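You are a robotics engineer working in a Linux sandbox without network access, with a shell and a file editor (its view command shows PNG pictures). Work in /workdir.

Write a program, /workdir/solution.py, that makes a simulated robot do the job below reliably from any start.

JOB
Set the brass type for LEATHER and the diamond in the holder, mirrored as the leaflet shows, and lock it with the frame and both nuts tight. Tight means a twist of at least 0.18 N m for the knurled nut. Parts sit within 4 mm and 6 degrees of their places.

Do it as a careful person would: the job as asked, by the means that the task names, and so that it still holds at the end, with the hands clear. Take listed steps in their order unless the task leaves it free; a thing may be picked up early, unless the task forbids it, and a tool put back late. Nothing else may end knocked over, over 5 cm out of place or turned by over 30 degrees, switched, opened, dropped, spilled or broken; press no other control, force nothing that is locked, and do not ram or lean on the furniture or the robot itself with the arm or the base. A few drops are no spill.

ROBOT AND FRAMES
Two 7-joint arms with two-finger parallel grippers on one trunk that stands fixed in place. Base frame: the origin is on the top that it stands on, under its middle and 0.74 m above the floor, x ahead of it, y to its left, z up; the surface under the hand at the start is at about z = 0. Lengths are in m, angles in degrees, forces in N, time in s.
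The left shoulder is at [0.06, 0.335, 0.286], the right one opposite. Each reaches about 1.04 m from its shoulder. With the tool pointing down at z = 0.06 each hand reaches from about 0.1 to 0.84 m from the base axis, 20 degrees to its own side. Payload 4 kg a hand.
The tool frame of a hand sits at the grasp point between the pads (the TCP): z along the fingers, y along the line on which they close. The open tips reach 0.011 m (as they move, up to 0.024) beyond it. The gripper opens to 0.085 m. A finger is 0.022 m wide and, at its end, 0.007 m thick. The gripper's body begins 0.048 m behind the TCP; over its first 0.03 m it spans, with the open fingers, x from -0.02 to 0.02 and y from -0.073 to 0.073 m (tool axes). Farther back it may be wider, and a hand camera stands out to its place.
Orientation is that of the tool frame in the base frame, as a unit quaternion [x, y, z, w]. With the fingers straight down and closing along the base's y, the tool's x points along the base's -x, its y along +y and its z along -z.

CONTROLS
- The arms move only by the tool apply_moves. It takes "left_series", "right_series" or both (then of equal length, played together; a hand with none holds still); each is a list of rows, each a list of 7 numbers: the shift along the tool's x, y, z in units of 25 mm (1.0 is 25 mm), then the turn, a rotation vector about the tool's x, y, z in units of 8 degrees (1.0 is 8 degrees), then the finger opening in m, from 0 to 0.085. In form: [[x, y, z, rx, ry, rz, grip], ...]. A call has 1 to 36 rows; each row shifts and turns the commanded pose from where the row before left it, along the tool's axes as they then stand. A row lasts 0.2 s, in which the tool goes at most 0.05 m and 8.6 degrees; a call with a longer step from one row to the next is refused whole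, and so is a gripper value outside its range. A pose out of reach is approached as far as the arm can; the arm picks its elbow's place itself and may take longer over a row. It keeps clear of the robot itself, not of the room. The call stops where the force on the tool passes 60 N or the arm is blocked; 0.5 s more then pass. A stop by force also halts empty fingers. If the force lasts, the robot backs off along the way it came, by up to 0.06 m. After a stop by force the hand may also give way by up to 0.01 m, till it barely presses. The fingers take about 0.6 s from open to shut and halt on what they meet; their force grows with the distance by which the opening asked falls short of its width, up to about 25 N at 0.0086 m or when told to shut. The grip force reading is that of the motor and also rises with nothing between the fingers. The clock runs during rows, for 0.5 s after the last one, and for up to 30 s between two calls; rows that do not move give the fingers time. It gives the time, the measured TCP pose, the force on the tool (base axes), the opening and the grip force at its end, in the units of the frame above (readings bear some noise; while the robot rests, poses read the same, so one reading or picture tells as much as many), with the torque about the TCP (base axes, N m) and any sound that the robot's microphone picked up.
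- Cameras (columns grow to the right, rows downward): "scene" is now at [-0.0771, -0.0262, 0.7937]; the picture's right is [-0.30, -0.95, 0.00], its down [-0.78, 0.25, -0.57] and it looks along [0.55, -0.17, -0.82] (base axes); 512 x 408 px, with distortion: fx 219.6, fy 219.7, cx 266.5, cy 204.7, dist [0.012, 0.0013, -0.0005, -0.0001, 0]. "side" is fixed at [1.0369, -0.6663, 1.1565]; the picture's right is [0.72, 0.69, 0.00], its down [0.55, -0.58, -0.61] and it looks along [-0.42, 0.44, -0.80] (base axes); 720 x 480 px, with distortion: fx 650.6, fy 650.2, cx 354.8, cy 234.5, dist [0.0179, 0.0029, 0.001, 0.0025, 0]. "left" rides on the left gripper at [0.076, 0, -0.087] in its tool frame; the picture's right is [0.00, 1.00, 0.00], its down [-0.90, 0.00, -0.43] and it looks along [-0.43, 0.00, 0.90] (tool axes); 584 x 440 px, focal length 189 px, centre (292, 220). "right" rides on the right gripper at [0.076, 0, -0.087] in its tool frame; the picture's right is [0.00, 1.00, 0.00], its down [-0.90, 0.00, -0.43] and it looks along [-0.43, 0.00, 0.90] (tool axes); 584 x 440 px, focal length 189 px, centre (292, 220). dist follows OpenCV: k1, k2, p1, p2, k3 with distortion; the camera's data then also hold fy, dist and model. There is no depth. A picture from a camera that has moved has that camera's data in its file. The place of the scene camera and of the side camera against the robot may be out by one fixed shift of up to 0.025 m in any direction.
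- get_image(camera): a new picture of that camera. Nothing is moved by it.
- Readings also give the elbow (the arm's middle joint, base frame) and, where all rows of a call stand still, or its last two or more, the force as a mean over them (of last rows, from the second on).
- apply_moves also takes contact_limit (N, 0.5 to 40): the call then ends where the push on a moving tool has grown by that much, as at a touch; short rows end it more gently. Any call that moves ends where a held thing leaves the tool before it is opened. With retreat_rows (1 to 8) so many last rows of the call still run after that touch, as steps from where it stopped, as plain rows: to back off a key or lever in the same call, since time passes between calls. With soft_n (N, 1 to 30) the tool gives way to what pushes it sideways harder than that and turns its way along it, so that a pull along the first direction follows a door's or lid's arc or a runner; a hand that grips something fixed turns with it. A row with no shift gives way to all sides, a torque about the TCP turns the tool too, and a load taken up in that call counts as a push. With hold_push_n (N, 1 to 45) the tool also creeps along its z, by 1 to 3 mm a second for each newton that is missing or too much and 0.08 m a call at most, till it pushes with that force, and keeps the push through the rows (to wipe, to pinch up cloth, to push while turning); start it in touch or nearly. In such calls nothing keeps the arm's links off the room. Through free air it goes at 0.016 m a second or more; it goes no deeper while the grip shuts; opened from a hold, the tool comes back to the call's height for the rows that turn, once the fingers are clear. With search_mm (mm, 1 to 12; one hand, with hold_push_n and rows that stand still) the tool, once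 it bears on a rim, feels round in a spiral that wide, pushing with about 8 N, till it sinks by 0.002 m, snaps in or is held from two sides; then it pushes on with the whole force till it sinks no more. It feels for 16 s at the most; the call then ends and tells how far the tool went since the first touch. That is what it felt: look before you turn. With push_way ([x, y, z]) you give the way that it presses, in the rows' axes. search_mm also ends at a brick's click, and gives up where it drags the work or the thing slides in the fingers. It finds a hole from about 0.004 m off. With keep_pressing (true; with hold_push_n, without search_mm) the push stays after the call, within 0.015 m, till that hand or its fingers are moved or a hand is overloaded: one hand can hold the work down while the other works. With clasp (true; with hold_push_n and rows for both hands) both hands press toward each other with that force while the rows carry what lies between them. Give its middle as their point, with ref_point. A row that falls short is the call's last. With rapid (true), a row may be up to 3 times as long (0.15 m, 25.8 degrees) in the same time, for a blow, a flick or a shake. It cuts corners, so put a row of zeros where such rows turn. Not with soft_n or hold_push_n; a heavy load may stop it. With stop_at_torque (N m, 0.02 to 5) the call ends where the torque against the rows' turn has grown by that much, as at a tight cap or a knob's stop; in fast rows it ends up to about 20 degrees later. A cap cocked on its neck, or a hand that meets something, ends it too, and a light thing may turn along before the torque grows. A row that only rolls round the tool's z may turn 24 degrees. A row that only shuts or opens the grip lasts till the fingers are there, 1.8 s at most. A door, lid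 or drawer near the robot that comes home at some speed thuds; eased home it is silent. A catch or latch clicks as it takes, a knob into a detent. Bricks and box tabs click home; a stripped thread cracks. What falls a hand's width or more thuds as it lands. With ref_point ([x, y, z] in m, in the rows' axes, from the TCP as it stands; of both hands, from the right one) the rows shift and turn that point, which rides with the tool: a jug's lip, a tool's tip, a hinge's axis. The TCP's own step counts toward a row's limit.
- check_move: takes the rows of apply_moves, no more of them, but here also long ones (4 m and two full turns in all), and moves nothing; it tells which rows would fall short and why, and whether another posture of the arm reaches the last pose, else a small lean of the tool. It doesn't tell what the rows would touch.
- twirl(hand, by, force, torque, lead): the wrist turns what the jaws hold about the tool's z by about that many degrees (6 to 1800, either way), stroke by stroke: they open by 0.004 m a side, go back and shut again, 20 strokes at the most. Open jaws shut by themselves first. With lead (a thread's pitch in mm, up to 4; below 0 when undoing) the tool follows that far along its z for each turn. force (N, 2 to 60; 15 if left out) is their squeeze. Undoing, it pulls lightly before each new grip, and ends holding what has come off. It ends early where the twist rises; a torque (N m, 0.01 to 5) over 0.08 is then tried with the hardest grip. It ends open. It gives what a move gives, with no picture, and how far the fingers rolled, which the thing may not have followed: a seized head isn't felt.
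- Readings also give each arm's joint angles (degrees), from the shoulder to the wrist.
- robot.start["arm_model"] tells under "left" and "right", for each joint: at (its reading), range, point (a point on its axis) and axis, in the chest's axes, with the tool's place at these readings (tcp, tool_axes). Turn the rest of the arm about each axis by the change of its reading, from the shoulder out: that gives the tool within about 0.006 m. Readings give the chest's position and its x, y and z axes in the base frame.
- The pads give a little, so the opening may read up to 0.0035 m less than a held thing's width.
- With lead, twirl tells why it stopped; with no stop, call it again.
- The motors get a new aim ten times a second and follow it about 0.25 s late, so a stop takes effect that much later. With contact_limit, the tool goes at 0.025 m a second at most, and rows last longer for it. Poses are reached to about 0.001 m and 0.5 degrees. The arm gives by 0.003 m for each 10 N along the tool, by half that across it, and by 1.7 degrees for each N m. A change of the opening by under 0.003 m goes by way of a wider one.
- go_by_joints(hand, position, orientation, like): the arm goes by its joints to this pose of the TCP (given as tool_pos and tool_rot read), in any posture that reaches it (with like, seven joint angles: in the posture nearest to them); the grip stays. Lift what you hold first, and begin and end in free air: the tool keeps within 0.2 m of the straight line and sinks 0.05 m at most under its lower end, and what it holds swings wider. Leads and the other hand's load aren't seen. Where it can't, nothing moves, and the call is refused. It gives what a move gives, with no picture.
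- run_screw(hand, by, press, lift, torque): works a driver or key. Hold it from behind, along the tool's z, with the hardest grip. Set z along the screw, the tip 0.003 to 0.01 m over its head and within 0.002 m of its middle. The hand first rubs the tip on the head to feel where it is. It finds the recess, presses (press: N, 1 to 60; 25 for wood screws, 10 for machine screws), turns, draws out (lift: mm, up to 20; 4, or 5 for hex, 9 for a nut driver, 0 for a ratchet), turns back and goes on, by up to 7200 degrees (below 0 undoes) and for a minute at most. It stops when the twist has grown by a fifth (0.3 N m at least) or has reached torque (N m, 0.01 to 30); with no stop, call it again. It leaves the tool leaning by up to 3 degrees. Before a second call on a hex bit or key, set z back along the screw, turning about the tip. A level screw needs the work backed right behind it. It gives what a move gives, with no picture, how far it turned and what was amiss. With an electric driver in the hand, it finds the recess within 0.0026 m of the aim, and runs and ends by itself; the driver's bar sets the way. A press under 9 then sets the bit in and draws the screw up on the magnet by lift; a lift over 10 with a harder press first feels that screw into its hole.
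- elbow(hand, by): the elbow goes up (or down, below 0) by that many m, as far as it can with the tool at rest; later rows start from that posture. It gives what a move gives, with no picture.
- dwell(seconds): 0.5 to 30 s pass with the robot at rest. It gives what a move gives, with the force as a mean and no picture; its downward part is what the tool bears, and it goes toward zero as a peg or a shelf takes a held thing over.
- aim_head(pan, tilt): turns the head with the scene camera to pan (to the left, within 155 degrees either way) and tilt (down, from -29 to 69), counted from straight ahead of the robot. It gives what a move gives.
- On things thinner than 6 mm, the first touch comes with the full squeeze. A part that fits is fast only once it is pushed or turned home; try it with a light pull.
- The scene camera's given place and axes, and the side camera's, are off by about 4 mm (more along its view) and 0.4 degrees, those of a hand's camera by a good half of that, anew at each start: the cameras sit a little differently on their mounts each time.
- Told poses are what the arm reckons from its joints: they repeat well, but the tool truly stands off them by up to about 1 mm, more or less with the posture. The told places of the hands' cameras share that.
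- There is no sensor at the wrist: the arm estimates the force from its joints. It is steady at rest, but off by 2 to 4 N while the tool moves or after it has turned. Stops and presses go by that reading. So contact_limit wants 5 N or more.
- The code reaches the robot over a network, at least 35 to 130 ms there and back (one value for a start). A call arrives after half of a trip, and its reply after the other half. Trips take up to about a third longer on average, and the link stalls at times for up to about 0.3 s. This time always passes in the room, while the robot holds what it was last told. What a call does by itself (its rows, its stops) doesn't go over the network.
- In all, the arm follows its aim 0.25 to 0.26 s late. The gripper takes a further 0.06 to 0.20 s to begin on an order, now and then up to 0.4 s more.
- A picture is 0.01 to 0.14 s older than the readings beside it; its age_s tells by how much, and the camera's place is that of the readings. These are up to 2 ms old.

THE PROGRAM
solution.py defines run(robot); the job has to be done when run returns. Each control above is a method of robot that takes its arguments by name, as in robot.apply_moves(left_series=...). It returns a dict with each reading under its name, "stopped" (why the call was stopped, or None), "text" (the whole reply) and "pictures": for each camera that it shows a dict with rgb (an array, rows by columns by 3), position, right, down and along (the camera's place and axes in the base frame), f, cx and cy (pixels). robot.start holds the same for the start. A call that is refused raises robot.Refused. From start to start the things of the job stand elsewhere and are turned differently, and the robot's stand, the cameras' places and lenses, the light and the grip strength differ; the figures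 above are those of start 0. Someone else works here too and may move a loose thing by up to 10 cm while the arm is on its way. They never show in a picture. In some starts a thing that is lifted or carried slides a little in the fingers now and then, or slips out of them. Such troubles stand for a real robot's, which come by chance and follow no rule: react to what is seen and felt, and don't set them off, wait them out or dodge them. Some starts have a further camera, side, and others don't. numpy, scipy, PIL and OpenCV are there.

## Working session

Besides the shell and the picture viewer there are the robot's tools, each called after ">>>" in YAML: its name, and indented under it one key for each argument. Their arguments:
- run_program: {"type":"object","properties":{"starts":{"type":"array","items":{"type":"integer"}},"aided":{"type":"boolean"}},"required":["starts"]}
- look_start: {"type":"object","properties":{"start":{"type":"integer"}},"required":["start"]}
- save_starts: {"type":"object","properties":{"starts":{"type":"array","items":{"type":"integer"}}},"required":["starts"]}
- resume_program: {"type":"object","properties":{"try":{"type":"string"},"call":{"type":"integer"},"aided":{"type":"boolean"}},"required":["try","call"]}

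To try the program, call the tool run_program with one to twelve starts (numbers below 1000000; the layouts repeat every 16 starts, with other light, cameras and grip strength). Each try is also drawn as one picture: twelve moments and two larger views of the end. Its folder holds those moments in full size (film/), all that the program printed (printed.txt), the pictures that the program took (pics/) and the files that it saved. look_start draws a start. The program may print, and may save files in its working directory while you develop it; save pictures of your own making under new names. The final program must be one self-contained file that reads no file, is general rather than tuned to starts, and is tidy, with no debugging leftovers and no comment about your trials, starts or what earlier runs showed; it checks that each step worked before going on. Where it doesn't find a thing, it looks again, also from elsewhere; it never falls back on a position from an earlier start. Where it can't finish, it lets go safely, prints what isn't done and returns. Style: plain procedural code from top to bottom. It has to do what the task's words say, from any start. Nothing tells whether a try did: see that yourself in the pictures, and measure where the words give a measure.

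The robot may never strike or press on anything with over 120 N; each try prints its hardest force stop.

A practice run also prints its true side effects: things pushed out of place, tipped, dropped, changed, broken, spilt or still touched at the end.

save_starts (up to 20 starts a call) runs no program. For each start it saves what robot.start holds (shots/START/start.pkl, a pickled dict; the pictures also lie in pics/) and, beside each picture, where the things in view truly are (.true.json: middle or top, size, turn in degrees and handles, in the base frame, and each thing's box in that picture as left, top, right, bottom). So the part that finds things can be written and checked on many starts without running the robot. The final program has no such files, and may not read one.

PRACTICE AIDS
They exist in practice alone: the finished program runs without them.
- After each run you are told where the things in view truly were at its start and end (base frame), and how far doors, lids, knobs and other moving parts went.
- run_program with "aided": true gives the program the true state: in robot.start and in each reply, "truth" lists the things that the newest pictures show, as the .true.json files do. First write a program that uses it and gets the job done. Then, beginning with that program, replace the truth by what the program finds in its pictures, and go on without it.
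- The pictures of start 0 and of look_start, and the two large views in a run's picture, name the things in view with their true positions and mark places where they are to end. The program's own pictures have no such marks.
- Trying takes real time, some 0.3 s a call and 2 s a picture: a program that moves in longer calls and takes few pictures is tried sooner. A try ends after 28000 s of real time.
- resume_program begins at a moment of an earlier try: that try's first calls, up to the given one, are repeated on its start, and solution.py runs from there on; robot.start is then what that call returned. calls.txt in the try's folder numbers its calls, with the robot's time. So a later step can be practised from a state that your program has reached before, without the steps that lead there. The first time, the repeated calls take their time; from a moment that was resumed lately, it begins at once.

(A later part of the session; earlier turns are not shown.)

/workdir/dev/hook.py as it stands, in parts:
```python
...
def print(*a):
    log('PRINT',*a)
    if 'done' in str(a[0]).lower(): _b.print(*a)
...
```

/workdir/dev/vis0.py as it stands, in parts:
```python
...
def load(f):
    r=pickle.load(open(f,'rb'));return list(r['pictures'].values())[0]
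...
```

```bash
cd /workdir && cp solution.py /tmp/v017.py && cut -c1-230 runs/017_start32/log.txt
```

```text
36 fit_camera 4 [1.3 1 0 0 0 0] [-2.46 0.888 3.16 0.0836 0.0435 -0.0145] 1.01 cpu 1.84
60 fit_camera 4 [0.1 -1.4 0 0 0 -0.2] [-1.03 -1.6 2.1 -0.19 -0.0344 -0.0264] 0.965 cpu 1.84
60 holder [499 -42.4 0] -0.178 (right left)
88 survey (22 25 27 29 31 33 35 37) ([165 32] [122 -13] [221 162] [306 -142] [172 -80] [464 -182] [269 -293] [482 -126] [453 23] [892 14] [665 56] [396 93] [818 -156] [786 -160] [505 267])
94 find_frame 43 (([806 -92.7 23.5] 97.9 0.146 (frame off [0.5 0.7 0.5] 98 0))) cpu 1.28
101 recognise (45 47 49) [786 -160 16] () (frame off [20.2 68.4 8] 98 0) cpu 0.0287
108 recognise (51 53 55) [818 -156 16] () (frame off [-12.4 63.7 8] 98 0) cpu 0.0287
114 recognise (57 59 61) [892 14.3 16] ((nut 0.026 0.009 10 1) (nut 0.087 0.009 179 0) (nut 0.092 0.009 54 0)) (nut off [0 0.2 0.5] 6 0) cpu 1.67
123 recognise (63 65 67) [665 55.5 16] ((nut 0.08 0 2 1) (nut 0.11 0 107 0) (nut 0.118 0 -96 0)) (nut off [0 0.2 0.5] 111 0) cpu 1.45
132 recognise (69 71 73) [482 -126 16] ((H 0.118 0 173 1) (H 0.118 0 -7 1) (L 0.87 0 -170 1)) (H off [0.5 0.1 0] -7 0) cpu 1.25
140 recognise (75 77 79) [464 -182 16] ((T 0.091 0 155 1) (T 0.19 0 -24 1) (L 0.778 0 -150 1)) (T off [0.5 -0.2 0] 156 0) cpu 1.31
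149 recognise (81 83 85) [269 -293 16] ((E 0.075 0 -114 1) (L 0.762 0 58 1) (L 0.776 0 100 1)) (E off [1.2 0.7 0] -114 0) cpu 1.24
158 recognise (87 89 91) [306 -142 16] ((R 0.071 0 -179 1) (F 0.184 0 -179 1) (L 0.761 0 -85 1)) (R off [1 0 0] -178 0) cpu 1.28
168 recognise (93 95 97) [453 23.1 16] ((L 0.111 0 -118 1) (L 0.275 0 63 1) (F 0.798 0.009 60 1)) (L off [0.2 -0.3 0] -116 0) cpu 1.34
176 recognise (99 101 103) [396 93 16] ((D 0.115 0 61 1) (D 0.115 0 -119 1) (L 0.751 0 -50 1)) (D off [0.5 -0.1 0] 61 0) cpu 1.23
185 recognise (105 107 109) [172 -80 16] ((N 0.03 0.009 -3 1) (N 0.03 0.009 177 1) (F 0.718 0 -162 1)) (N off [0.9 0.2 0] -2 0) cpu 1.27
193 recognise (111 113 115) [165 32.3 16] ((A 0.06 0.009 -6 1) (A 0.202 0.009 114 1) (A 0.207 0.009 -127 1)) (A off [0.9 0.2 0] -6 0) cpu 1.32
201 recognise (117 119 121) [122 -13.1 16] ((F 0.049 0.009 4 1) (L 0.572 0.009 -93 1) (L 0.585 0.009 -71 1)) (F off [1 0.1 0] 5 0) cpu 1.25
210 recognise (123 125 127) [221 162 16] ((E 0.087 0 -50 1) (L 0.698 0 -111 1) (L 0.716 0 -102 1)) (E off [0.1 -0.1 0] -50 0) cpu 1.23
222 recognise (130 132 134) [505 267 16] ((D 0.476 0 -115 0) (D 0.476 0 65 0) (nut 0.494 0 -30 0.4)) (D off [-139 -165 5.5] 61 0) cpu 1.32
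222 == plan L [457 32.3 12] skip 0 (right seat lean 0 to [561 -42.6 36]) cpu 0.022
232 sighted 139 L  [0.8 0.2 0 0 0 2.2] 0.0618 (L off [0.4 0.4 0] -116 0)
236 seen_hold 143 [-0.5 -0.2 -0.4 -0 -0 0] w 18.8 (L off [0.7 0.7 0.4] -115 0)
246 seen_hold 147 [0.2 -0.5 0.1 -0 -5.6 -0] w 18.8 (L off [-0.5 0 0.2] -1 0)
252 lower [0.5 0.4 -0.3] stop (0.7 -0.6 2.1)
252 insert ok [0.5 0.4 -0.3]
254 sighted 154 L seat [-1.1 -0.1 0 0 0 -2.3] 0.0224 (L off [0.2 0.6 0] 0 0)
254 == plan E [266 -297 12] skip 0 (left seat lean 0 to [546 -40.9 36]) cpu 0.0184
269 sighted 160 E  [-2.3 0.3 0 0 0 -0.7] 0.0751 (E off [-0.1 -1.3 0] -114 0)
274 seen_hold 164 [-0 0.3 0 -0 1.8 0] w 19.2 (E off [-0.3 -1.1 -0.5] -114 0)
281 seen_hold 168 [-0.4 0.1 0.2 0 4.8 -0] w 19.2 (E off [1 0.3 0.1] 0 0)
287 lower [-0.3 -0.6 0.3] stop (-1 -0.8 -0.2)
287 insert ok [-0.3 -0.6 0.3]
290 sighted 175 E seat [0.2 0.8 0 0 0 0.4] 0.0306 (E off [0.8 -1.9 0] 0 0)
290 == plan A [163 32.8 21] skip 0 (right seat lean 0 to [528 -42.5 36]) cpu 0.0191
299 sighted 180 A  [0.4 0.1 0 0 0 0.8] 0.0416 (A off [0.5 0.2 0] -6 0)
304 seen_hold 184 [0.5 0.1 -0.3 0 1 -0] w 19.2 (A off [0.9 0.1 0.2] -6 0)
309 seen_hold 188 [-0.2 -0.2 0.1 0 5 -0] w 19.2 (A off [0.2 0.3 0.8] -1 0)
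315 lower [-0.1 -0.1 -0.1] stop (-0.4 -0.4 1.8)
315 insert ok [-0.1 -0.1 -0.1]
317 sighted 195 A seat [0 -0.4 0 0 0 -1] 0.0272 (A off [0.2 -0.1 0] 0 0)
317 == plan T [472 -179 12] skip 0 (right seat lean 0 to [509 -42.4 36]) cpu 0.0183
320 sighted 198 T  [-0 -0.3 0 0 0 0.8] 0.0702 (T off [0.3 -0.5 0] 156 0)
325 seen_hold 202 [-0.6 -0.3 -0.4 0 -0.5 0] w 19.2 (T off [0.7 -0.8 -0.4] 156 0)
337 seen_hold 206 [-1.6 -0.2 -1.2 -0 6.4 0] w 19.2 (T off [-1.3 0.5 0.3] -1 0)
343 lower [0.6 0.3 0.2] stop (-0.4 0.1 2.2)
343 insert ok [0.6 0.3 0.2]
345 sighted 213 T seat [-1.5 0.4 0 0 0 -1.2] 0.0272 (T off [0.5 0 0] -1 0)
345 == plan H [490 -122 12] skip 0 (right seat lean 0 to [491 -42.4 36]) cpu 0.0219
347 sighted 216 H  [-0.3 -0 0 0 0 -1.1] 0.0736 (H off [0.2 0.1 0] -7 0)
352 seen_hold 220 [-1 0.1 0.7 0 2.8 0] w 19.2 (H off [0.7 -0.1 0.2] -8 0)
355 seen_hold 224 [-0.2 0.1 0.1 -0 -1.5 0] w 19.2 (H off [0.5 0.4 -0.2] -1 0)
360 lower [-0.2 -0.4 10.3] stop (-0.9 -0.2 0.1)
363 insert FAILED [0.1 -0.3 55.1]
363 PUT ASIDE
373 lower [0.4 0.5 -0.2]  (-1.5 -0.8 3.8)
384 recognise (240 242 244) [500 57.6 12] ((H 0.086 0 141 1) (H 0.086 0 -39 1) (T 0.54 0.009 -125 1)) (H off [0.2 0.2 0] -38 0) cpu 1.18
384 == plan H [500 57.8 12] skip 0 (right seat lean 0 to [491 -42.4 36]) cpu 0.0236
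388 sighted 247 H  [-0.3 0.3 0 0 0 1.1] 0.0768 (H off [0.1 0.6 0] -38 0)
392 seen_hold 251 [-0.6 0.1 0.4 -0 2.7 -0] w 18.8 (H off [0 -0.1 -0.1] -38 0)
402 seen_hold 255 [-1.1 0.1 0.8 -0 5.2 -0] w 18.8 (H off [0 -0.4 0.2] 180 0)
408 lower [0.2 0 0.2] stop (0.5 -0.4 -0.5)
408 insert ok [0.2 0 0.2]
410 sighted 262 H seat [-1 -0 0 0 0 -0.4] 0.0233 (H off [0.3 0.4 0] 180 0)
410 == plan E [228 167 12] skip 0 (right seat lean 0 to [473 -42.3 36]) cpu 0.0165
417 sighted 265 E  [-0.7 0.2 0 0 0 0] 0.0902 (E off [0.4 -0.8 0] -50 0)
422 seen_hold 269 [0.5 0.1 -0.3 -0 3.1 -0] w 19.2 (E off [0.3 -0.6 0] -50 0)
429 seen_hold 273 [0.1 0 -0 0 4.6 -0] w 19.2 (E off [0.4 0.2 0.4] 0 0)
435 lower [-0.1 -0.1 0.2] stop (0 -0.1 -0.3)
435 insert ok [-0.1 -0.1 0.2]
437 sighted 280 E seat [0.3 -0.1 0 0 0 -2.8] 0.0288 (E off [-0.2 0.4 0] 0 0)
437 == plan R [315 -138 12] skip 0 (right seat lean 0 to [454 -42.2 36]) cpu 0.0207
441 sighted 283 R  [0 0 0 0 0 0] 0.0749 (R off [1 0 0] -178 0)
445 seen_hold 287 [-0.4 -0.3 -0.3 -0 -1.8 -0] w 19.2 (R off [1.1 0.2 0] -179 0)
457 seen_hold 291 [-0.5 -0.2 -0.4 -0 -0.6 -0] w 19.2 (R off [-0.9 -0.2 0] -1 0)
463 lower [0 -0.4 -0] stop (1.3 -0.7 0.2)
463 insert ok [0 -0.4 -0]
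465 sighted 298 R seat [-1.6 -0.6 0 0 0 -0.6] 0.027 (R off [0.6 -0.1 0] -1 0)
465 == plan D [388 99.1 12] skip 0 (right seat lean 0 to [437 -42.2 36]) cpu 0.0225
474 sighted 301 D  [-0.5 -0.2 0 0 0 0.7] 0.0842 (D off [0.6 0.4 0] 61 0)
479 seen_hold 305 [0.7 0.2 -0.5 0 0.5 -0] w 18.8 (D off [0.4 0.6 0] 61 0)
489 seen_hold 309 [0.3 0 -0.2 0 2.8 -0] w 18.8 (D off [-1.4 -0.1 0.1] 179 0)
494 lower [0 -0.2 10.5] stop (-0.7 -0.6 1.4)
496 insert FAILED [-0.1 -0.2 55.3]
496 PUT ASIDE
510 lower [0.5 0.5 0.2] stop (-1 -1.5 0.8)
520 recognise (324 326 328) [500 57.6 12] ((D 0.124 0 62 1) (D 0.124 0 -118 1) (L 0.784 0 141 1)) (D off [-0.2 -0.1 0] 62 0) cpu 1.18
520 == plan D [500 58.1 12] skip 0 (right seat lean 0 to [437 -42.2 36]) cpu 0.0222
525 sighted 331 D  [-0.8 0.3 0 0 0 3.1] 0.0749 (D off [0.5 0.5 0] 62 0)
529 seen_hold 335 [0.3 0.2 -0.2 0 0.9 -0] w 18.8 (D off [0.4 1.2 0.1] 65 0)
536 seen_hold 339 [-0.1 0.1 0 -0 3.3 -0] w 18.8 (D off [1 0.1 0.9] 0 0)
542 lower [0.1 0.1 -0.3] stop (0.7 0.4 1.6)
542 insert ok [0.1 0.1 -0.3]
544 sighted 346 D seat [0.2 -0.2 0 0 0 1.8] 0.0376 (D off [0.4 0.4 0] 0 0)
544 == plan frame [806 -92.7 23.5] skip 0 (left seat lean 50 to [499 -41 33.5]) cpu 0.282
556 sighted 351 frame  [3.8 -0.5 0 0 0 0.1] 0.939 (frame off [0.5 -3.1 0.5] 98 0)
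570 frame over 359 (frame off [2.7 0.3 -0.9] -180 0)
574 lower [0.4 -0.3 18.9] stop (-1 -1.5 -3.4)
575 SEARCH (the left tool went since the first touch: [-0.0029, -0.0023, -0.0155] stopped in row 2 (left hand): the held thing left the tool; the commanded pose is now the measured one)
580 insert ok [-2.3 -2.8 3.4]
582 sighted 367 frame seat [0.5 -1.8 0 0 0 0.1] 0.545 (frame off [1.2 -3.8 1.5] -180 0)
582 == plan nut [903 12.8 20.5] skip 0 (right move lean 40 to [500 57.6 11.5]) cpu 1.98
596 sighted 372 nut  [-0 0.3 0 0 0 0] 0.0118 (nut off [0.1 -0 0.5] 6 0)
614 lower [0.8 1 0.1] stop (-1.5 0.2 -1.6)
626 recognise (387 389 391) [500 57.6 11.5] ((nut 0.066 0 2 1) (nut 0.118 0 142 0) (nut 0.131 0 -93 0)) (nut off [0.7 0.2 0.5] 6 0) cpu 1.33
626 == plan nut [500 57.8 11.5] skip 0 (right seat lean 0 to [394 -42.1 47.5]) cpu 0.122
631 sighted 394 nut  [0.1 0.2 0 0 0 0] 0.0784 (nut off [0.7 -0.1 0.5] 6 0)
635 seen_hold 398 [1.5 -0.4 -1.1 -0.2 -0.4 0] w 25.6 (nut off [0.8 -0.2 -0] 6 0)
641 seen_hold 402 [1.1 -0.1 -0.8 0.8 2.2 0] w 25.6 (nut off [-0.2 0.1 -0.8] 64 0)
646 lower [0.8 -0.3 7.5] stop (0.3 -1 0.8)
646 insert ok [0.8 -0.3 7.5]
646 twirl 720 0.2 720 None
695 twirl 720 0.2 720 None
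753 twirl 720 0.2 691 the twist at the wrist rose to the torqu
820 twirl 720 0.2 2 the twist at the wrist rose to the torqu
832 twirl 720 0.2 2 the twist at the wrist rose to the torqu
843 twirl 720 0.2 1 the twist at the wrist rose to the torqu
854 twirl 720 0.2 0 the twist at the wrist rose to the torqu
866 twirl 720 0.2 0 the twist at the wrist rose to the torqu
877 twirl 40 0.5 40 None
883 tighten True [1.7 0.3 4.1] (nut off [1.1 0.1 1] 37 0)
886 == plan nut [665 57.8 11.5] skip 0 (left seat lean 0 to [605 -40.9 47.5]) cpu 0.13
900 sighted 422 nut  [-0 1.6 0 0 0 0] 0.0794 (nut off [0.1 -1.4 0.5] 111 0)
905 seen_hold 426 [0.4 0.4 -0.3 0 -1.4 0] w 25.2 (nut off [0.1 -0.4 0.4] 110 0)
909 seen_hold 430 [0.5 0.2 -0.3 -0 -0.6 -0] w 25.2 (nut off [0.4 -0.1 0.1] 78 0)
914 lower [-0.1 -0.8 7.2] stop (0.6 -0.3 1.3)
914 insert ok [-0.1 -0.8 7.2]
914 twirl 720 0.2 720 None
963 twirl 720 0.2 720 None
1022 twirl 720 0.2 720 None
1080 twirl 720 0.2 2 the twist at the wrist rose to the torqu
1101 twirl 720 0.2 2 the twist at the wrist rose to the torqu
1112 twirl 40 0.5 40 None
1118 tighten True [0 -1.4 3.3] (nut off [0.2 -1.1 1] 52 0)
1124 PRINT Done: the type is set and locked.
1124 end cpu 42 calls 443
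```

```bash
cd /workdir && sed -n '/plan D/,$p' runs/017_start34/log.txt | cut -c1-230 | head -50; echo ======; sed -n '/plan L/,$p' runs/017_start37/log.txt | cut -c1-230 | head -40; grep "recognise" runs/017_start37/log.txt | head -16 | cut -c1-200
```

```text
573 == plan D [506 122 12] skip 0 (right seat lean 0 to [438 -42 36]) cpu 0.0225
579 sighted 359 D  [-0.9 0.1 0 0 0 1.2] 0.0585 (D off [-0 1 0] 97 0)
584 seen_hold 363 [-0 0.2 0 -0 1.5 -0] w 18.7 (D off [0.2 1.2 0] 98 0)
592 seen_hold 367 [0.8 0.3 -0.5 -0 4.5 -0] w 18.7 (D off [-0.8 0.3 -1.9] -180 1)
596 lower [-0.2 -0 9.9] stop (-0.5 -0.2 0.4)
597 SEARCH (the right tool went since the first touch: [0.0007, -0.0015, 0.0003] stopped in row 2 (right hand): it sank and bears again, or is held from two sides; the commanded pose is now the measured one)
605 SEARCH (the right tool went since the first touch: [-0.0041, 0.0025, 0.0])
623 SEARCH (the right tool went since the first touch: [-0.0004, -0.0032, 0.0001] stopped in row 2 (right hand): it sank and bears again, or is held from two sides; the commanded pose is now the measured one)
634 insert FAILED [-4.5 -2.3 54.3]
634 PUT ASIDE
647 lower [0 0.4 3] stop (-1.2 -0.1 0)
656 recognise (389 391 393) [500 58 12] ((D 0.113 0 97 1) (D 0.113 0 -83 1) (L 0.643 0 -79 1)) (D off [0.5 -0.7 0] 98 0) cpu 0.847
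656 == plan D [500 58.7 12] skip 0 (right seat lean 0 to [438 -42 36]) cpu 0.0173
660 sighted 396 D  [-0.8 -0.3 0 0 0 1.9] 0.0735 (D off [0 0 0] 98 0)
664 seen_hold 400 [0 0.4 -0 -0 1.7 0] w 18.7 (D off [0.1 1.3 0.2] 99 0)
672 seen_hold 404 [-0.2 0.3 0.1 -0 3.2 -0] w 18.7 (D off [0.8 -0.1 0.8] 0 0)
678 lower [0 0.1 -0.4] stop (0.7 -0.8 2)
678 insert ok [0 0.1 -0.4]
680 sighted 411 D seat [1.1 0.6 0 0 0 -1.2] 0.0453 (D off [-0.3 -0.6 -0] 0 0)
680 == plan frame [802 -80.1 23.5] skip 0 (left seat lean 50 to [501 -42.9 33.5]) cpu 0.25
691 sighted 416 frame  [0.1 -0.7 0 0 0 -0.1] 0.918 (frame off [-1 -0.1 0.5] 101 0)
702 REFUSED go_by_joints it found no way there; nothing moved
702 TRAVEL FAILED left [15.6 33.5 -8.1 79.1 -76.9 17.5 57.6] [63.7 44.7 3.35e-15 108 -91.9 -45 41.3]
702 PUT ASIDE
702 REFUSED go_by_joints it found no way there; nothing moved
702 TRAVEL FAILED left [15.6 33.5 -8.1 79 -76.9 17.5 57.6] [63 49.9 -1.31e-14 104 -30.2 -26.2 21.9]
720 lower [0.3 -0.3 -4.3]  (-0.2 0.5 -1.3)
723 LOOK AGAIN frame [762 -59.6 37.7]
739 find_frame 438 (([764 -63.9 11.5] 156 0.102 (frame off [0.1 -0.1 0.5] 156 0))) cpu 1.11
739 == plan frame [764 -63.9 11.5] skip 0 None cpu 0.13
739 == plan frame [764 -63.9 11.5] skip 1 None cpu 0.127
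739 == plan frame [764 -63.9 11.5] skip 1 None cpu 0.131
739 == plan frame [764 -63.9 11.5] skip 2 None cpu 0.129
739 == plan frame [764 -63.9 11.5] skip 2 None cpu 0.129
739 == plan frame [764 -63.9 11.5] skip 3 None cpu 0.128
739 == plan frame [764 -63.9 11.5] skip 3 None cpu 0.127
739 == plan frame [764 -63.9 11.5] skip 4 None cpu 0.125
739 == plan frame [764 -63.9 11.5] skip 4 None cpu 0.127
739 == plan frame [764 -63.9 11.5] skip 5 None cpu 0.133
739 == plan frame [764 -63.9 11.5] skip 5 None cpu 0.13
739 == plan frame [764 -63.9 11.5] skip 6 None cpu 0.128
739 == plan frame [764 -63.9 11.5] skip 6 None cpu 0.129
739 == plan frame [764 -63.9 11.5] skip 7 None cpu 0.127
739 == plan frame [764 -63.9 11.5] skip 7 None cpu 0.125
745 PRINT Not done: frame, nut, nut
745 end cpu 45.2 calls 439
======
249 == plan L [338 -4.5 7.5] skip 0 (right turn lean -33 to [440 -153 12]) cpu 0.255
256 sighted 152 L  [0 0.3 -2.6 2.9 0 0] 0.0689 (L off [-1.7 1.6 0.5] 130 90)
262 REFUSED go_by_joints it found no way there; nothing moved
262 TRAVEL FAILED right [75.4 39.8 -1.1 109 44.3 50.3 40.7] [-14.6 49.1 4.51e-15 118 111 -60.8 -14.1]
262 PUT ASIDE
262 REFUSED go_by_joints it found no way there; nothing moved
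262 TRAVEL FAILED right [75.5 39.9 -1.1 109 44.3 50.4 40.7] [-14.6 49.1 4.51e-15 118 111 -60.8 -14.1]
268 lower [-0.4 0.4 6.7] stop (-2 -1 -0.4)
269 lower [-0.5 0.4 6.7] stop (-0.4 -0.4 0)
282 recognise (167 169 171) [327 1.8 7.5] ((L 0.044 0 -28 0) (L 0.063 0 151 0) (D 0.063 0 -29 0)) (L off [0.1 1.3 0.5] 143 90) cpu 1.68
282 == plan L [324 2.7 7.5] skip 1 (right turn lean -33 to [440 -153 12]) cpu 0.232
291 sighted 175 L  [0 0.5 -2.2 0.3 0 0] 0.109 (L off [-2.1 1.9 0.5] 143 90)
296 LOOK AGAIN L [326 2.1 7.5]
307 recognise (184 186 188) [325 2.4 16] ((L 0.056 0 -29 0) (L 0.07 0 151 0) (D 0.079 0 151 0)) (L off [0.4 0.7 0.5] 151 90) cpu 1.59
307 TAKE FAILED
307 == plan L [324 3.3 7.5] skip 1 (right turn lean -33 to [440 -153 12]) cpu 0.231
315 sighted 192 L  [0 0.5 -2.1 -2 0 -0] 0.111 (L off [-1.7 1.3 0.5] 151 90)
321 LOOK AGAIN L [326 2.7 7.5]
332 recognise (201 203 205) [325 2.5 16] ((L 0.056 0 -28 0) (D 0.071 0 -29 0) (D 0.071 0 151 0)) (L off [0.5 1 0.5] 151 90) cpu 1.52
332 TAKE FAILED
332 == plan L [324 3 7.5] skip 2 (right turn lean -26 to [440 -153 12]) cpu 0.219
341 sighted 209 L  [0 0.9 -1.7 -0.5 0 -0] 0.0885 (L off [-1.4 1 0.5] 151 90)
346 LOOK AGAIN L [325 3 7.5]
357 recognise (218 220 222) [325 2.6 16] ((L 0.055 0 -28 0) (L 0.07 0 151 0) (D 0.072 0 -29 0)) (L off [0.5 0.7 0.5] 151 90) cpu 1.5
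357 TAKE FAILED
357 == plan L [324 3.3 7.5] skip 2 (right turn lean -26 to [440 -153 12]) cpu 0.22
366 sighted 226 L  [0 -0.1 -2.2 0.6 0 0] 0.0834 (L off [-1.4 1.9 0.5] 151 90)
371 LOOK AGAIN L [325 2.1 7.5]
382 recognise (235 237 239) [325 2.6 16] ((L 0.056 0 -28 0) (L 0.071 0 151 0) (D 0.075 0 151 0)) (L off [0.5 0.8 0.5] 151 90) cpu 1.58
382 TAKE FAILED
382 == plan L [324 3.2 7.5] skip 3 (right turn lean 50 to [440 -153 12]) cpu 0.255
393 sighted 243 L  [0 0.4 -0.5 0.4 0 0] 0.0302 (L off [-0.1 0.6 0.5] 151 90)
398 LOOK AGAIN L [324 3.4 7.5]
416 recognise (254 256 258) [324 2.5 16] ((L 0.058 0 -28 0) (L 0.07 0 151 0) (D 0.077 0 151 0)) (L off [0.4 0.7 0.5] 146 90) cpu 1.49
416 TAKE FAILED
416 == plan L [324 3.3 7.5] skip 3 (right turn lean 50 to [440 -153 12]) cpu 0.244
426 sighted 262 L  [0 0.5 -0.8 1.2 0 0] 0.0331 (L off [-0.5 0.6 0.5] 146 90)
431 LOOK AGAIN L [324 3.4 7.5]
448 recognise (272 274 276) [325 2.3 16] ((L 0.058 0 -30 0) (L 0.072 0 151 0) (D 0.074 0 152 0)) (L off [0.4 0.6 0.5] 150 90) cpu 1.55
448 TAKE FAILED
100 recognise (45 47 49) [725 -162 16] () (frame off [18.6 68.8 8] 99 0) cpu 0.0302
107 recognise (51 53 55) [576 -161 16] ((E 0.157 0 -20 1) (L 0.409 0 158 -0.2) (L 0.409 0 -23 -0.2)) (E off [-0.1 0.8 0] -20 0) cpu 1.79
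115 recognise (57 59 61) [464 48.3 16] ((T 0.079 0 -137 1) (T 0.169 0 43 1) (L 0.888 0 -129 1)) (T off [-0.4 0 0] -138 0) cpu 1.33
123 recognise (63 65 67) [370 53.6 16] ((H 0.176 0 33 1) (H 0.176 0 -147 1) (L 0.487 0 -59 0)) (H off [0.2 0.1 0] -147 0) cpu 2
132 recognise (69 71 73) [332 -11.4 16] ((D 0.043 0 151 0) (D 0.043 0 -29 0) (L 0.052 0 -30 0)) (L off [0.5 0.1 1.5] 130 90) cpu 1.83
149 recognise (78 80 82) [102 50.6 16] ((A 0.108 0.009 150 1) (A 0.249 0.009 30 1) (A 0.269 0.009 -90 1)) (A off [-0.6 0.6 0] 150 0) cpu 1.21
167 recognise (86 88 90) [123 -13.4 16] ((F 0.065 0.009 3 1) (L 0.631 0.009 -78 1) (L 0.862 0 6 1)) (F off [-0.1 0.9 0] 5 0) cpu 1.23
174 recognise (92 94 96) [172 -78.4 16] ((N 0.047 0.009 -2 1) (N 0.047 0.009 178 1) (F 0.41 0.009 -178 1)) (N off [-0.4 0.8 0] -2 0) cpu 1.23
183 recognise (99 101 103) [157 -222 16] ((E 0.073 0 -116 1) (E 0.337 0.009 -116 1) (L 0.728 0 -135 1)) (E off [0.5 1.3 0] -117 0) cpu 1.25
191 recognise (105 107 109) [85.3 -124 16] ((R 0.138 0 -157 1) (nut 0.301 0 24 -1) (F 0.341 0 -158 1)) (R off [0.7 0.8 0] -156 0) cpu 1.51
198 recognise (111 113 115) [43.3 -88 16] ((D 0.106 0 -2 1) (D 0.106 0 178 1) (L 0.67 0 -44 1)) (D off [0.7 1.1 0] 177 0) cpu 1.17
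210 recognise (118 120 122) [591 -213 16] ((nut 0.042 0 -9 1) (nut 0.121 0 129 0) (nut 0.123 0 113 0)) (nut off [0.6 1.3 0.5] -88 0) cpu 1.84
218 recognise (124 126 128) [756 -157 16] () (frame off [-12.5 63.9 8] 99 0) cpu 0.0298
229 recognise (131 133 135) [861 75.1 16] ((nut 0.057 0 -2 1) (nut 0.094 0 58 0) (nut 0.099 0 132 0)) (nut off [0.3 0.5 0.5] -102 0) cpu 1.45
249 recognise (144 146 148) [340 -5 16] ((L 0.049 0 -31 0) (D 0.055 0 149 0) (D 0.055 0 -31 0)) (L off [0.7 0.5 0.5] 130 90) cpu 1.69
282 recognise (167 169 171) [327 1.8 7.5] ((L 0.044 0 -28 0) (L 0.063 0 151 0) (D 0.063 0 -29 0)) (L off [0.1 1.3 0.5] 143 90) cpu 1.68
```

```bash
cd /workdir && for s in 33 35 36 38 39; do echo "== $s"; grep -E "[A-Z]{4,}|frame|tighten|Traceback" runs/017_start$s/log.txt | grep -v "recognise" | cut -c1-170 | head -42; done; echo == 34; grep -E "[A-Z]{4,}" runs/017_start34/log.txt | head -12 | cut -c1-170
```

```text
== 33
93 find_frame 43 (([734 44.2 23.5] 82.4 0.023 (frame off [0.5 0.8 0.5] 82 0))) cpu 1.25
341 insert FAILED [0.8 0.2 54.9]
341 PUT ASIDE
464 insert FAILED [0.1 0 55.4]
464 PUT ASIDE
506 == plan frame [734 44.2 23.5] skip 0 (right seat lean 25 to [500 -42.6 33.5]) cpu 0.329
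514 sighted 331 frame  [-0.2 -0.1 0 0 0 -0] 0.981 (frame off [0.4 1 0.5] 82 0)
531 frame over 339 (frame off [1 0.1 0.5] 0 0)
539 sighted 345 frame seat [0.7 -0.9 0 0 0 -0.3] 0.608 (frame off [0.5 1.5 1.5] 0 0)
799 tighten True [-0.1 0.9 2] (nut off [0.7 0.4 1] -85 0)
814 REFUSED go_by_joints it found no way there; nothing moved
814 TRAVEL FAILED right [17.6 71 0.4 38.7 16.6 32.3 -25.7] [-3.74 39.6 -6.72e-16 117 120 -47.4 -31.7]
814 PUT ASIDE
815 REFUSED go_by_joints it found no way there; nothing moved
815 TRAVEL FAILED right [17.5 71 0.4 38.8 16.6 32.2 -25.7] [-3.74 39.6 -6.72e-16 117 120 -47.4 -31.7]
844 REFUSED go_by_joints it found no way there; nothing moved
844 TRAVEL FAILED right [19.7 68.6 2.4 44.4 20.8 30.5 -34.2] [-3.88 39 -0 119 117 -45.9 -30.7]
844 PUT ASIDE
845 REFUSED go_by_joints it found no way there; nothing moved
845 TRAVEL FAILED right [19.7 68.5 2.4 44.5 20.8 30.5 -34.2] [-3.88 39 -0 119 117 -45.9 -30.7]
926 SEARCH (the right tool went since the first touch: [-0.0001, -0.0003, -0.002])
1142 tighten False [-0.3 0.7 -2.7] (nut off [-0.3 0.7 1] 169 0)
1144 PRINT UNSURE nut
1150 PRINT Done: the type is set and locked.
== 35
97 find_frame 43 (([792 -7.2 23.5] 101 0.183 (frame off [-0.5 2.2 0.5] 101 0))) cpu 1.27
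258 STOPPED apply_moves stopped in row 6 (left hand): the held thing left the tool; the commanded pose is now the 
263 PUT ASIDE
264 PRINT The letter L slipped out of the fingers.
264 LOOK AGAIN L [557 -44.2 114]
370 SLID
370 PUT ASIDE
451 SLID
451 PUT ASIDE
587 STOPPED go_by_joints stopped (right hand): the held thing left the tool; the commanded pose is now the measured
590 TRAVEL FAILED right [27.3 41 -15.5 86.6 12.2 54 129] [24.9 40.6 -15 86.3 11.9 54.7 137]
590 PUT ASIDE
591 PRINT The letter H slipped out of the fingers.
591 LOOK AGAIN H [476 -17 111]
719 insert FAILED [0.3 -0.3 55.3]
719 PUT ASIDE
758 STOPPED go_by_joints stopped (right hand): the held thing left the tool; the commanded pose is now the measured
761 TRAVEL FAILED right [35.8 35 -0.9 96.1 0.4 48.6 -36.9] [37.2 35.5 3.19e-15 95.2 4.93e-15 49.3 -37.2]
761 PUT ASIDE
762 PRINT The diamond slipped out of the fingers.
762 LOOK AGAIN D [445 -43.1 114]
809 == plan frame [792 -7.2 23.5] skip 0 (left seat lean 35 to [500 -43.8 33.5]) cpu 0.275
820 sighted 486 frame  [1.8 -0.1 0 0 0 -0.2] 0.962 (frame off [-0.2 0.5 0.5] 101 0)
840 frame over 495 (frame off [-0.9 0.4 -0.5] -180 0)
848 sighted 501 frame seat [0.7 1.7 0 0 0 0.4] 0.673 (frame off [-0.4 2.5 1.5] 180 0)
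867 STOPPED go_by_joints stopped (right hand): the held thing left the tool; the commanded pose is now the measured
870 TRAVEL FAILED right [39 30.6 -1.4 102 1.1 46.9 -11.5] [41 30.4 3.25e-15 102 7.12e-15 47.4 -11]
870 PUT ASIDE
870 PRINT The nut slipped out of the fingers.
870 LOOK AGAIN nut [400 -43.8 124]
900 STOPPED go_by_joints stopped (left hand): the held thing left the tool; the commanded pose is now the measured 
902 TRAVEL FAILED left [45.3 37.1 -1 89.7 0.8 53.2 10.1] [48.5 36.9 6.36e-15 89.6 -1.33e-14 53.5 11.6]
902 PUT ASIDE
903 PRINT The nut slipped out of the fingers.
903 LOOK AGAIN nut [413 -31.9 124]
984 SEARCH (the right tool went since the first touch: [0.0004, 0.0016, -0.0058] stopped in row 2 (right hand): it sank and bears again, or is held from two sides; the co
1255 tighten False [0 0.7 5.1] (nut off [-0.6 1.6 1] 104 0)
1258 PRINT UNSURE nut
1617 tighten False [-0.6 -0.2 4.2] (nut off [-1.6 1.6 1] -75 0)
1620 PRINT UNSURE nut
1626 PRINT Done: the type is set and locked.
== 36
95 find_frame 43 (([797 28.7 23.5] 57.4 0.268 (frame off [0.1 -0.7 0.5] 57 0))) cpu 1.17
252 REFUSED go_by_joints it found no way there; nothing moved
252 TRAVEL FAILED right [19.5 31.4 -17.8 127 91.1 22.7 61] [-16.5 54.9 -8.68e-16 114 113 -68.1 -11.7]
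252 PUT ASIDE
253 REFUSED go_by_joints it found no way there; nothing moved
253 TRAVEL FAILED right [19.5 31.4 -17.8 127 91.2 22.8 60.9] [-16.5 54.9 -8.68e-16 114 113 -68.1 -11.7]
290 REFUSED go_by_joints it found no way there; nothing moved
290 TRAVEL FAILED right [20.4 31.2 -19.3 128 90.2 25 57.7] [-16.8 54.7 -0 115 112 -67.6 -10.8]
290 PUT ASIDE
291 REFUSED go_by_joints it found no way there; nothing moved
291 TRAVEL FAILED right [20.4 31.3 -19.3 128 90.4 25 57.6] [-16.8 54.7 -0 115 112 -67.6 -10.8]
331 REFUSED go_by_joints it found no way there; nothing moved
331 TRAVEL FAILED right [20.5 12.5 -19.4 139 109 3.9 36.7] [-14.7 48.9 4.56e-16 119 109 -60.2 -13.2]
331 PUT ASIDE
332 REFUSED go_by_joints it found no way there; nothing moved
332 TRAVEL FAILED right [20.6 12.6 -19.4 139 109 3.9 36.7] [-14.7 48.9 4.56e-16 119 109 -60.2 -13.2]
381 LOOK AGAIN D [388 -114 6.5]
398 TAKE FAILED
489 SEARCH (the left tool went since the first touch: [-0.0009, 0.0001, -0.006] stopped in row 2 (left hand): it sank and bears again, or is held from two sides; the comm
520 SEARCH (the left tool went since the first touch: [-0.0009, 0.0006, -0.0062] stopped in row 2 (left hand): it sank and bears again, or is held from two sides; the com
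603 SLID
603 PUT ASIDE
646 SLID
646 PUT ASIDE
802 == plan frame [797 28.7 23.5] skip 0 (right seat lean 25 to [500 -40.8 33.5]) cpu 0.284
808 sighted 496 frame  [0.1 0.1 0 0 0 -0.1] 0.981 (frame off [0.1 -0.9 0.5] 57 0)
824 frame over 504 (frame off [-0.7 -0.3 -0.4] 0 0)
831 sighted 510 frame seat [0.8 0.8 0 0 0 0.4] 0.824 (frame off [-0.6 -2 1.5] 0 0)
1130 tighten False [0.1 -0.4 4.5] (nut off [0.8 -0.8 1] 71 0)
1132 PRINT UNSURE nut
1188 SEARCH (the right tool went since the first touch: [-0.0007, -0.0011, -0.0063] stopped in row 2 (right hand): it sank and bears again, or is held from two sides; the
1397 tighten True [-0.1 -1.4 2] (nut off [-0.2 -1.5 1] 40 0)
1406 PRINT Done: the type is set and locked.
== 38
102 find_frame 41 (([558 -513 23.5] 47.8 0.196 (frame off [0.1 0.6 0.5] 48 0))) cpu 1.37
218 NO VIEW [646 -34 16]
273 NO VIEW [653 -33.3 16]
324 SLID
324 PUT ASIDE
458 insert FAILED [0.2 -0.4 55.4]
458 PUT ASIDE
498 SEARCH (the right tool went since the first touch: [-0.0016, 0.0004, 0.0001])
520 PRINT UNSURE H
618 == plan frame [558 -513 23.5] skip 0 (right seat lean 0 to [395 -242 33.5]) cpu 0.282
628 sighted 377 frame  [0.4 0.1 0 0 0 -0] 0.955 (frame off [-0 0.2 0.5] 48 0)
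642 frame over 384 (frame off [0.2 -0.5 -0.4] -45 0)
650 sighted 390 frame seat [0.1 1.1 0 0 0 0.1] 0.591 (frame off [-0.8 -0 1.5] -45 0)
881 tighten True [0.3 -0.7 2.2] (nut off [-0.4 -1 1] -178 0)
1114 tighten True [-0.4 0.2 0.2] (nut off [-0.5 0.3 1] -56 0)
1123 PRINT Done: the type is set and locked.
== 39
96 find_frame 43 (([807 -77.3 23.5] 75 0.0412 (frame off [-1.7 0.3 0.5] 75 0))) cpu 1.22
463 SLID
463 PUT ASIDE
506 SLID
506 PUT ASIDE
703 == plan frame [807 -77.3 23.5] skip 0 (right seat lean 35 to [502 -42.1 33.5]) cpu 0.26
712 sighted 407 frame  [-0.5 0.2 0 0 0 -0] 1 (frame off [-1.4 0.7 0.5] 75 0)
732 frame over 415 (frame off [-0.4 0.1 -0.9] 0 0)
741 sighted 421 frame seat [0.3 0.9 0 0 0 -0.1] 0.787 (frame off [-1.3 0.2 1.5] 0 0)
1028 tighten False [0.4 -0.8 5.9] (nut off [-1.5 -0 1] -25 0)
1030 PRINT UNSURE nut
1037 REFUSED go_by_joints it found no way there; nothing moved
1037 TRAVEL FAILED left [29.8 9.5 1.2 45.9 -2.3 39.6 1.9] [22 55.1 -7.44e-15 58.7 -2.37e-16 66.2 -25.8]
1037 TAKE FAILED
1057 SEARCH (the left tool went since the first touch: [-0.0003, 0.0006, -0.0056] stopped in row 2 (left hand): it sank and bears again, or is held from two sides; the co
1264 tighten True [-0.9 0.5 0.8] (nut off [-0.6 1 1] -167 0)
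1270 PRINT Done: the type is set and locked.
== 34
362 SOUND (heard: thud)
364 STOPPED apply_moves stopped in row 1 (right hand): the held thing left the tool; the commanded pose is now the
365 PUT ASIDE
366 PRINT The letter H slipped out of the fingers.
366 LOOK AGAIN H [489 -42.3 114]
432 STOPPED go_by_joints stopped (right hand): the held thing left the tool; the commanded pose is now the measured
433 TRAVEL FAILED right [23.2 37.4 -0.2 96.4 -0.4 46 -29.9] [34 39.9 3.19e-15 86.3 4.67e-15 53.9 -34.1]
433 PUT ASIDE
434 PRINT The letter H slipped out of the fingers.
434 LOOK AGAIN H [503 -138 92.2]
597 SEARCH (the right tool went since the first touch: [0.0007, -0.0015, 0.0003] stopped in row 2 (right hand): it sank and bears again, or is held from two sides; the co
605 SEARCH (the right tool went since the first touch: [-0.0041, 0.0025, 0.0])
```

```bash
cd /workdir && python3 - <<'E'
import json,glob
seen=set()
for f in sorted(glob.glob('shots/*/pics/*.true.json'))[:40]:
    d=json.load(open(f));d=d if isinstance(d,list) else d.get('things',d)
    for t in d:
        if any(k in t['name'] for k in('board','rest','tray')):
            k=(t['name'],str(t.get('size')))
            if k not in seen: seen.add(k);print(f[:12],t)
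E
grep -v "get_image" runs/017_start32/calls.txt | sed -n '118,126p' | cut -c1-330
```

```text
shots/0/pics {'name': 'type board', 'centre': [0.2, -0.012, 0.005], 'size': [0.22, 0.19, 0.009], 'yaw': 0.0, 'tilt': 0, 'foot_top_z': [0.0, 0.009], 'box': [135, 0, 267, 95]}
shots/10/pic {'name': 'frame rest', 'centre': [0.238, 0.005, 0.011], 'size': [0.2, 0.24, 0.021], 'yaw': -129.0, 'tilt': 0, 'foot_top_z': [0.0, 0.021], 'box': [0, 0, 15, 110]}
193 316.0 s apply_moves
194 317.1 s apply_moves
196 318.3 s apply_moves
197 320.1 s go_by_joints
199 321.3 s apply_moves
200 323.1 s apply_moves
201 324.6 s apply_moves
203 326.5 s apply_moves
204 336.3 s go_by_joints
```

```bash
cd /workdir && sed -n '/^87[0-9] == plan nut/,$p' runs/017_start33/log.txt | cut -c1-150 | tail -22; echo; grep -h -B3 "SLID" runs/017_start3*/log.txt | grep -E "seen_hold|--" | cut -c1-120; echo; grep -B6 "UNSURE H" runs/017_start38/log.txt | cut -c1-200; echo; grep -h twirl runs/017_start3[569]/log.txt | awk '{printf "%s:%s%s ", $4,$5,($6=="None"?"":"*")} $4=="0.5"{print ""}'
```

```text
362 seen_hold 209 [-0.7 0.4 -0.5 -0 1.9 0] w 18.8 (E off [-0.6 3.1 0] -81 0)
370 seen_hold 213 [-2 0.4 -1.4 -0 4.3 0] w 18.8 (E off [-1.8 1.3 -1.3] 0 0)
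--
445 seen_hold 255 [1 0.2 0.7 -0 0 0] w 18.8 (A off [-0.2 0.8 0.1] 22 0)
451 seen_hold 259 [-0.4 -0.2 -0.3 0 3.1 0] w 18.8 (A off [-0.3 0 -2] 0 1)
--
599 seen_hold 352 [-0.1 -0 -0.1 0 0.2 0] w 18.9 (T off [-0 -0.5 0.2] -6 0)
603 seen_hold 356 [-1.4 -0.1 -1 0 11.4 0] w 18.9 (T off [0 -0.9 0.3] 0 0)
--
637 seen_hold 378 [0.7 0.1 0.5 0 0.1 0] w 19.1 (T off [0.2 -1.7 -0.2] -126 0)
646 seen_hold 382 [-0.9 0 -0.6 0 13.5 0] w 19.1 (T off [0.8 -0.6 0.5] 1 0)
--
313 seen_hold 177 [0.1 0.6 0.1 0 1 -0] w 19.2 (E off [0.4 -0.2 0.4] 169 0)
324 seen_hold 181 [-1.3 0.4 -0.9 0 8.6 0] w 19.2 (E off [-1 1.2 -0.1] -45 0)
--
456 seen_hold 246 [0 0.2 0 -0 0.2 0] w 18.9 (T off [-0.8 0.9 0.1] -80 0)
463 seen_hold 250 [-1 0.3 -0.7 -0 8.5 0] w 18.9 (T off [-1.7 0.1 0.1] 0 0)
--
497 seen_hold 272 [0.4 0.4 0.3 0 0.3 0] w 19.2 (T off [-0.8 0.4 0.1] -140 0)
506 seen_hold 276 [-0.8 0.3 -0.5 0 8.8 0] w 19.2 (T off [-1.3 0.1 0.6] 0 1)

488 seen_hold 294 [0.1 0.3 0 -0 -2.2 0] w 19.2 (H off [0.6 -0.1 -0.1] -21 0)
493 seen_hold 298 [0.5 0.3 0.4 -0 -4 -0] w 19.2 (H off [0.4 -0.6 -0.3] -45 0)
498 lower [-2 2.1 8.6] stop (-0.9 1.5 -0.9)
498 SEARCH (the right tool went since the first touch: [-0.0016, 0.0004, 0.0001])
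517 insert ok [-3.7 2.3 -0]
520 sighted 307 H seat [4 0.7 0 0 0 -0.1] 0.0209 (H off [0.5 -0.8 0] -45 0)
520 PRINT UNSURE H

0.2:720 0.2:720 0.2:720 0.2:11* 0.2:2* 0.2:2* 0.2:1* 0.2:0* 0.2:1* 0.2:1* 0.5:1* 
0.2:720 0.2:720 0.2:720 0.2:11* 0.2:2* 0.2:0* 0.2:1* 0.2:2* 0.2:0* 0.2:1* 0.5:40 
0.2:720 0.2:720 0.2:720 0.2:11* 0.2:2* 0.2:2* 0.2:2* 0.2:2* 0.2:182* 0.2:1* 0.5:40 
0.2:720 0.2:720 0.2:720 0.2:21* 0.2:2* 0.5:40 
0.2:720 0.2:720 0.2:720 0.2:2* 0.2:2* 0.2:0* 0.2:2* 0.2:1* 0.2:0* 0.2:1* 0.5:40 
0.2:720 0.2:720 0.2:720 0.2:12* 0.2:1* 0.5:40 
```

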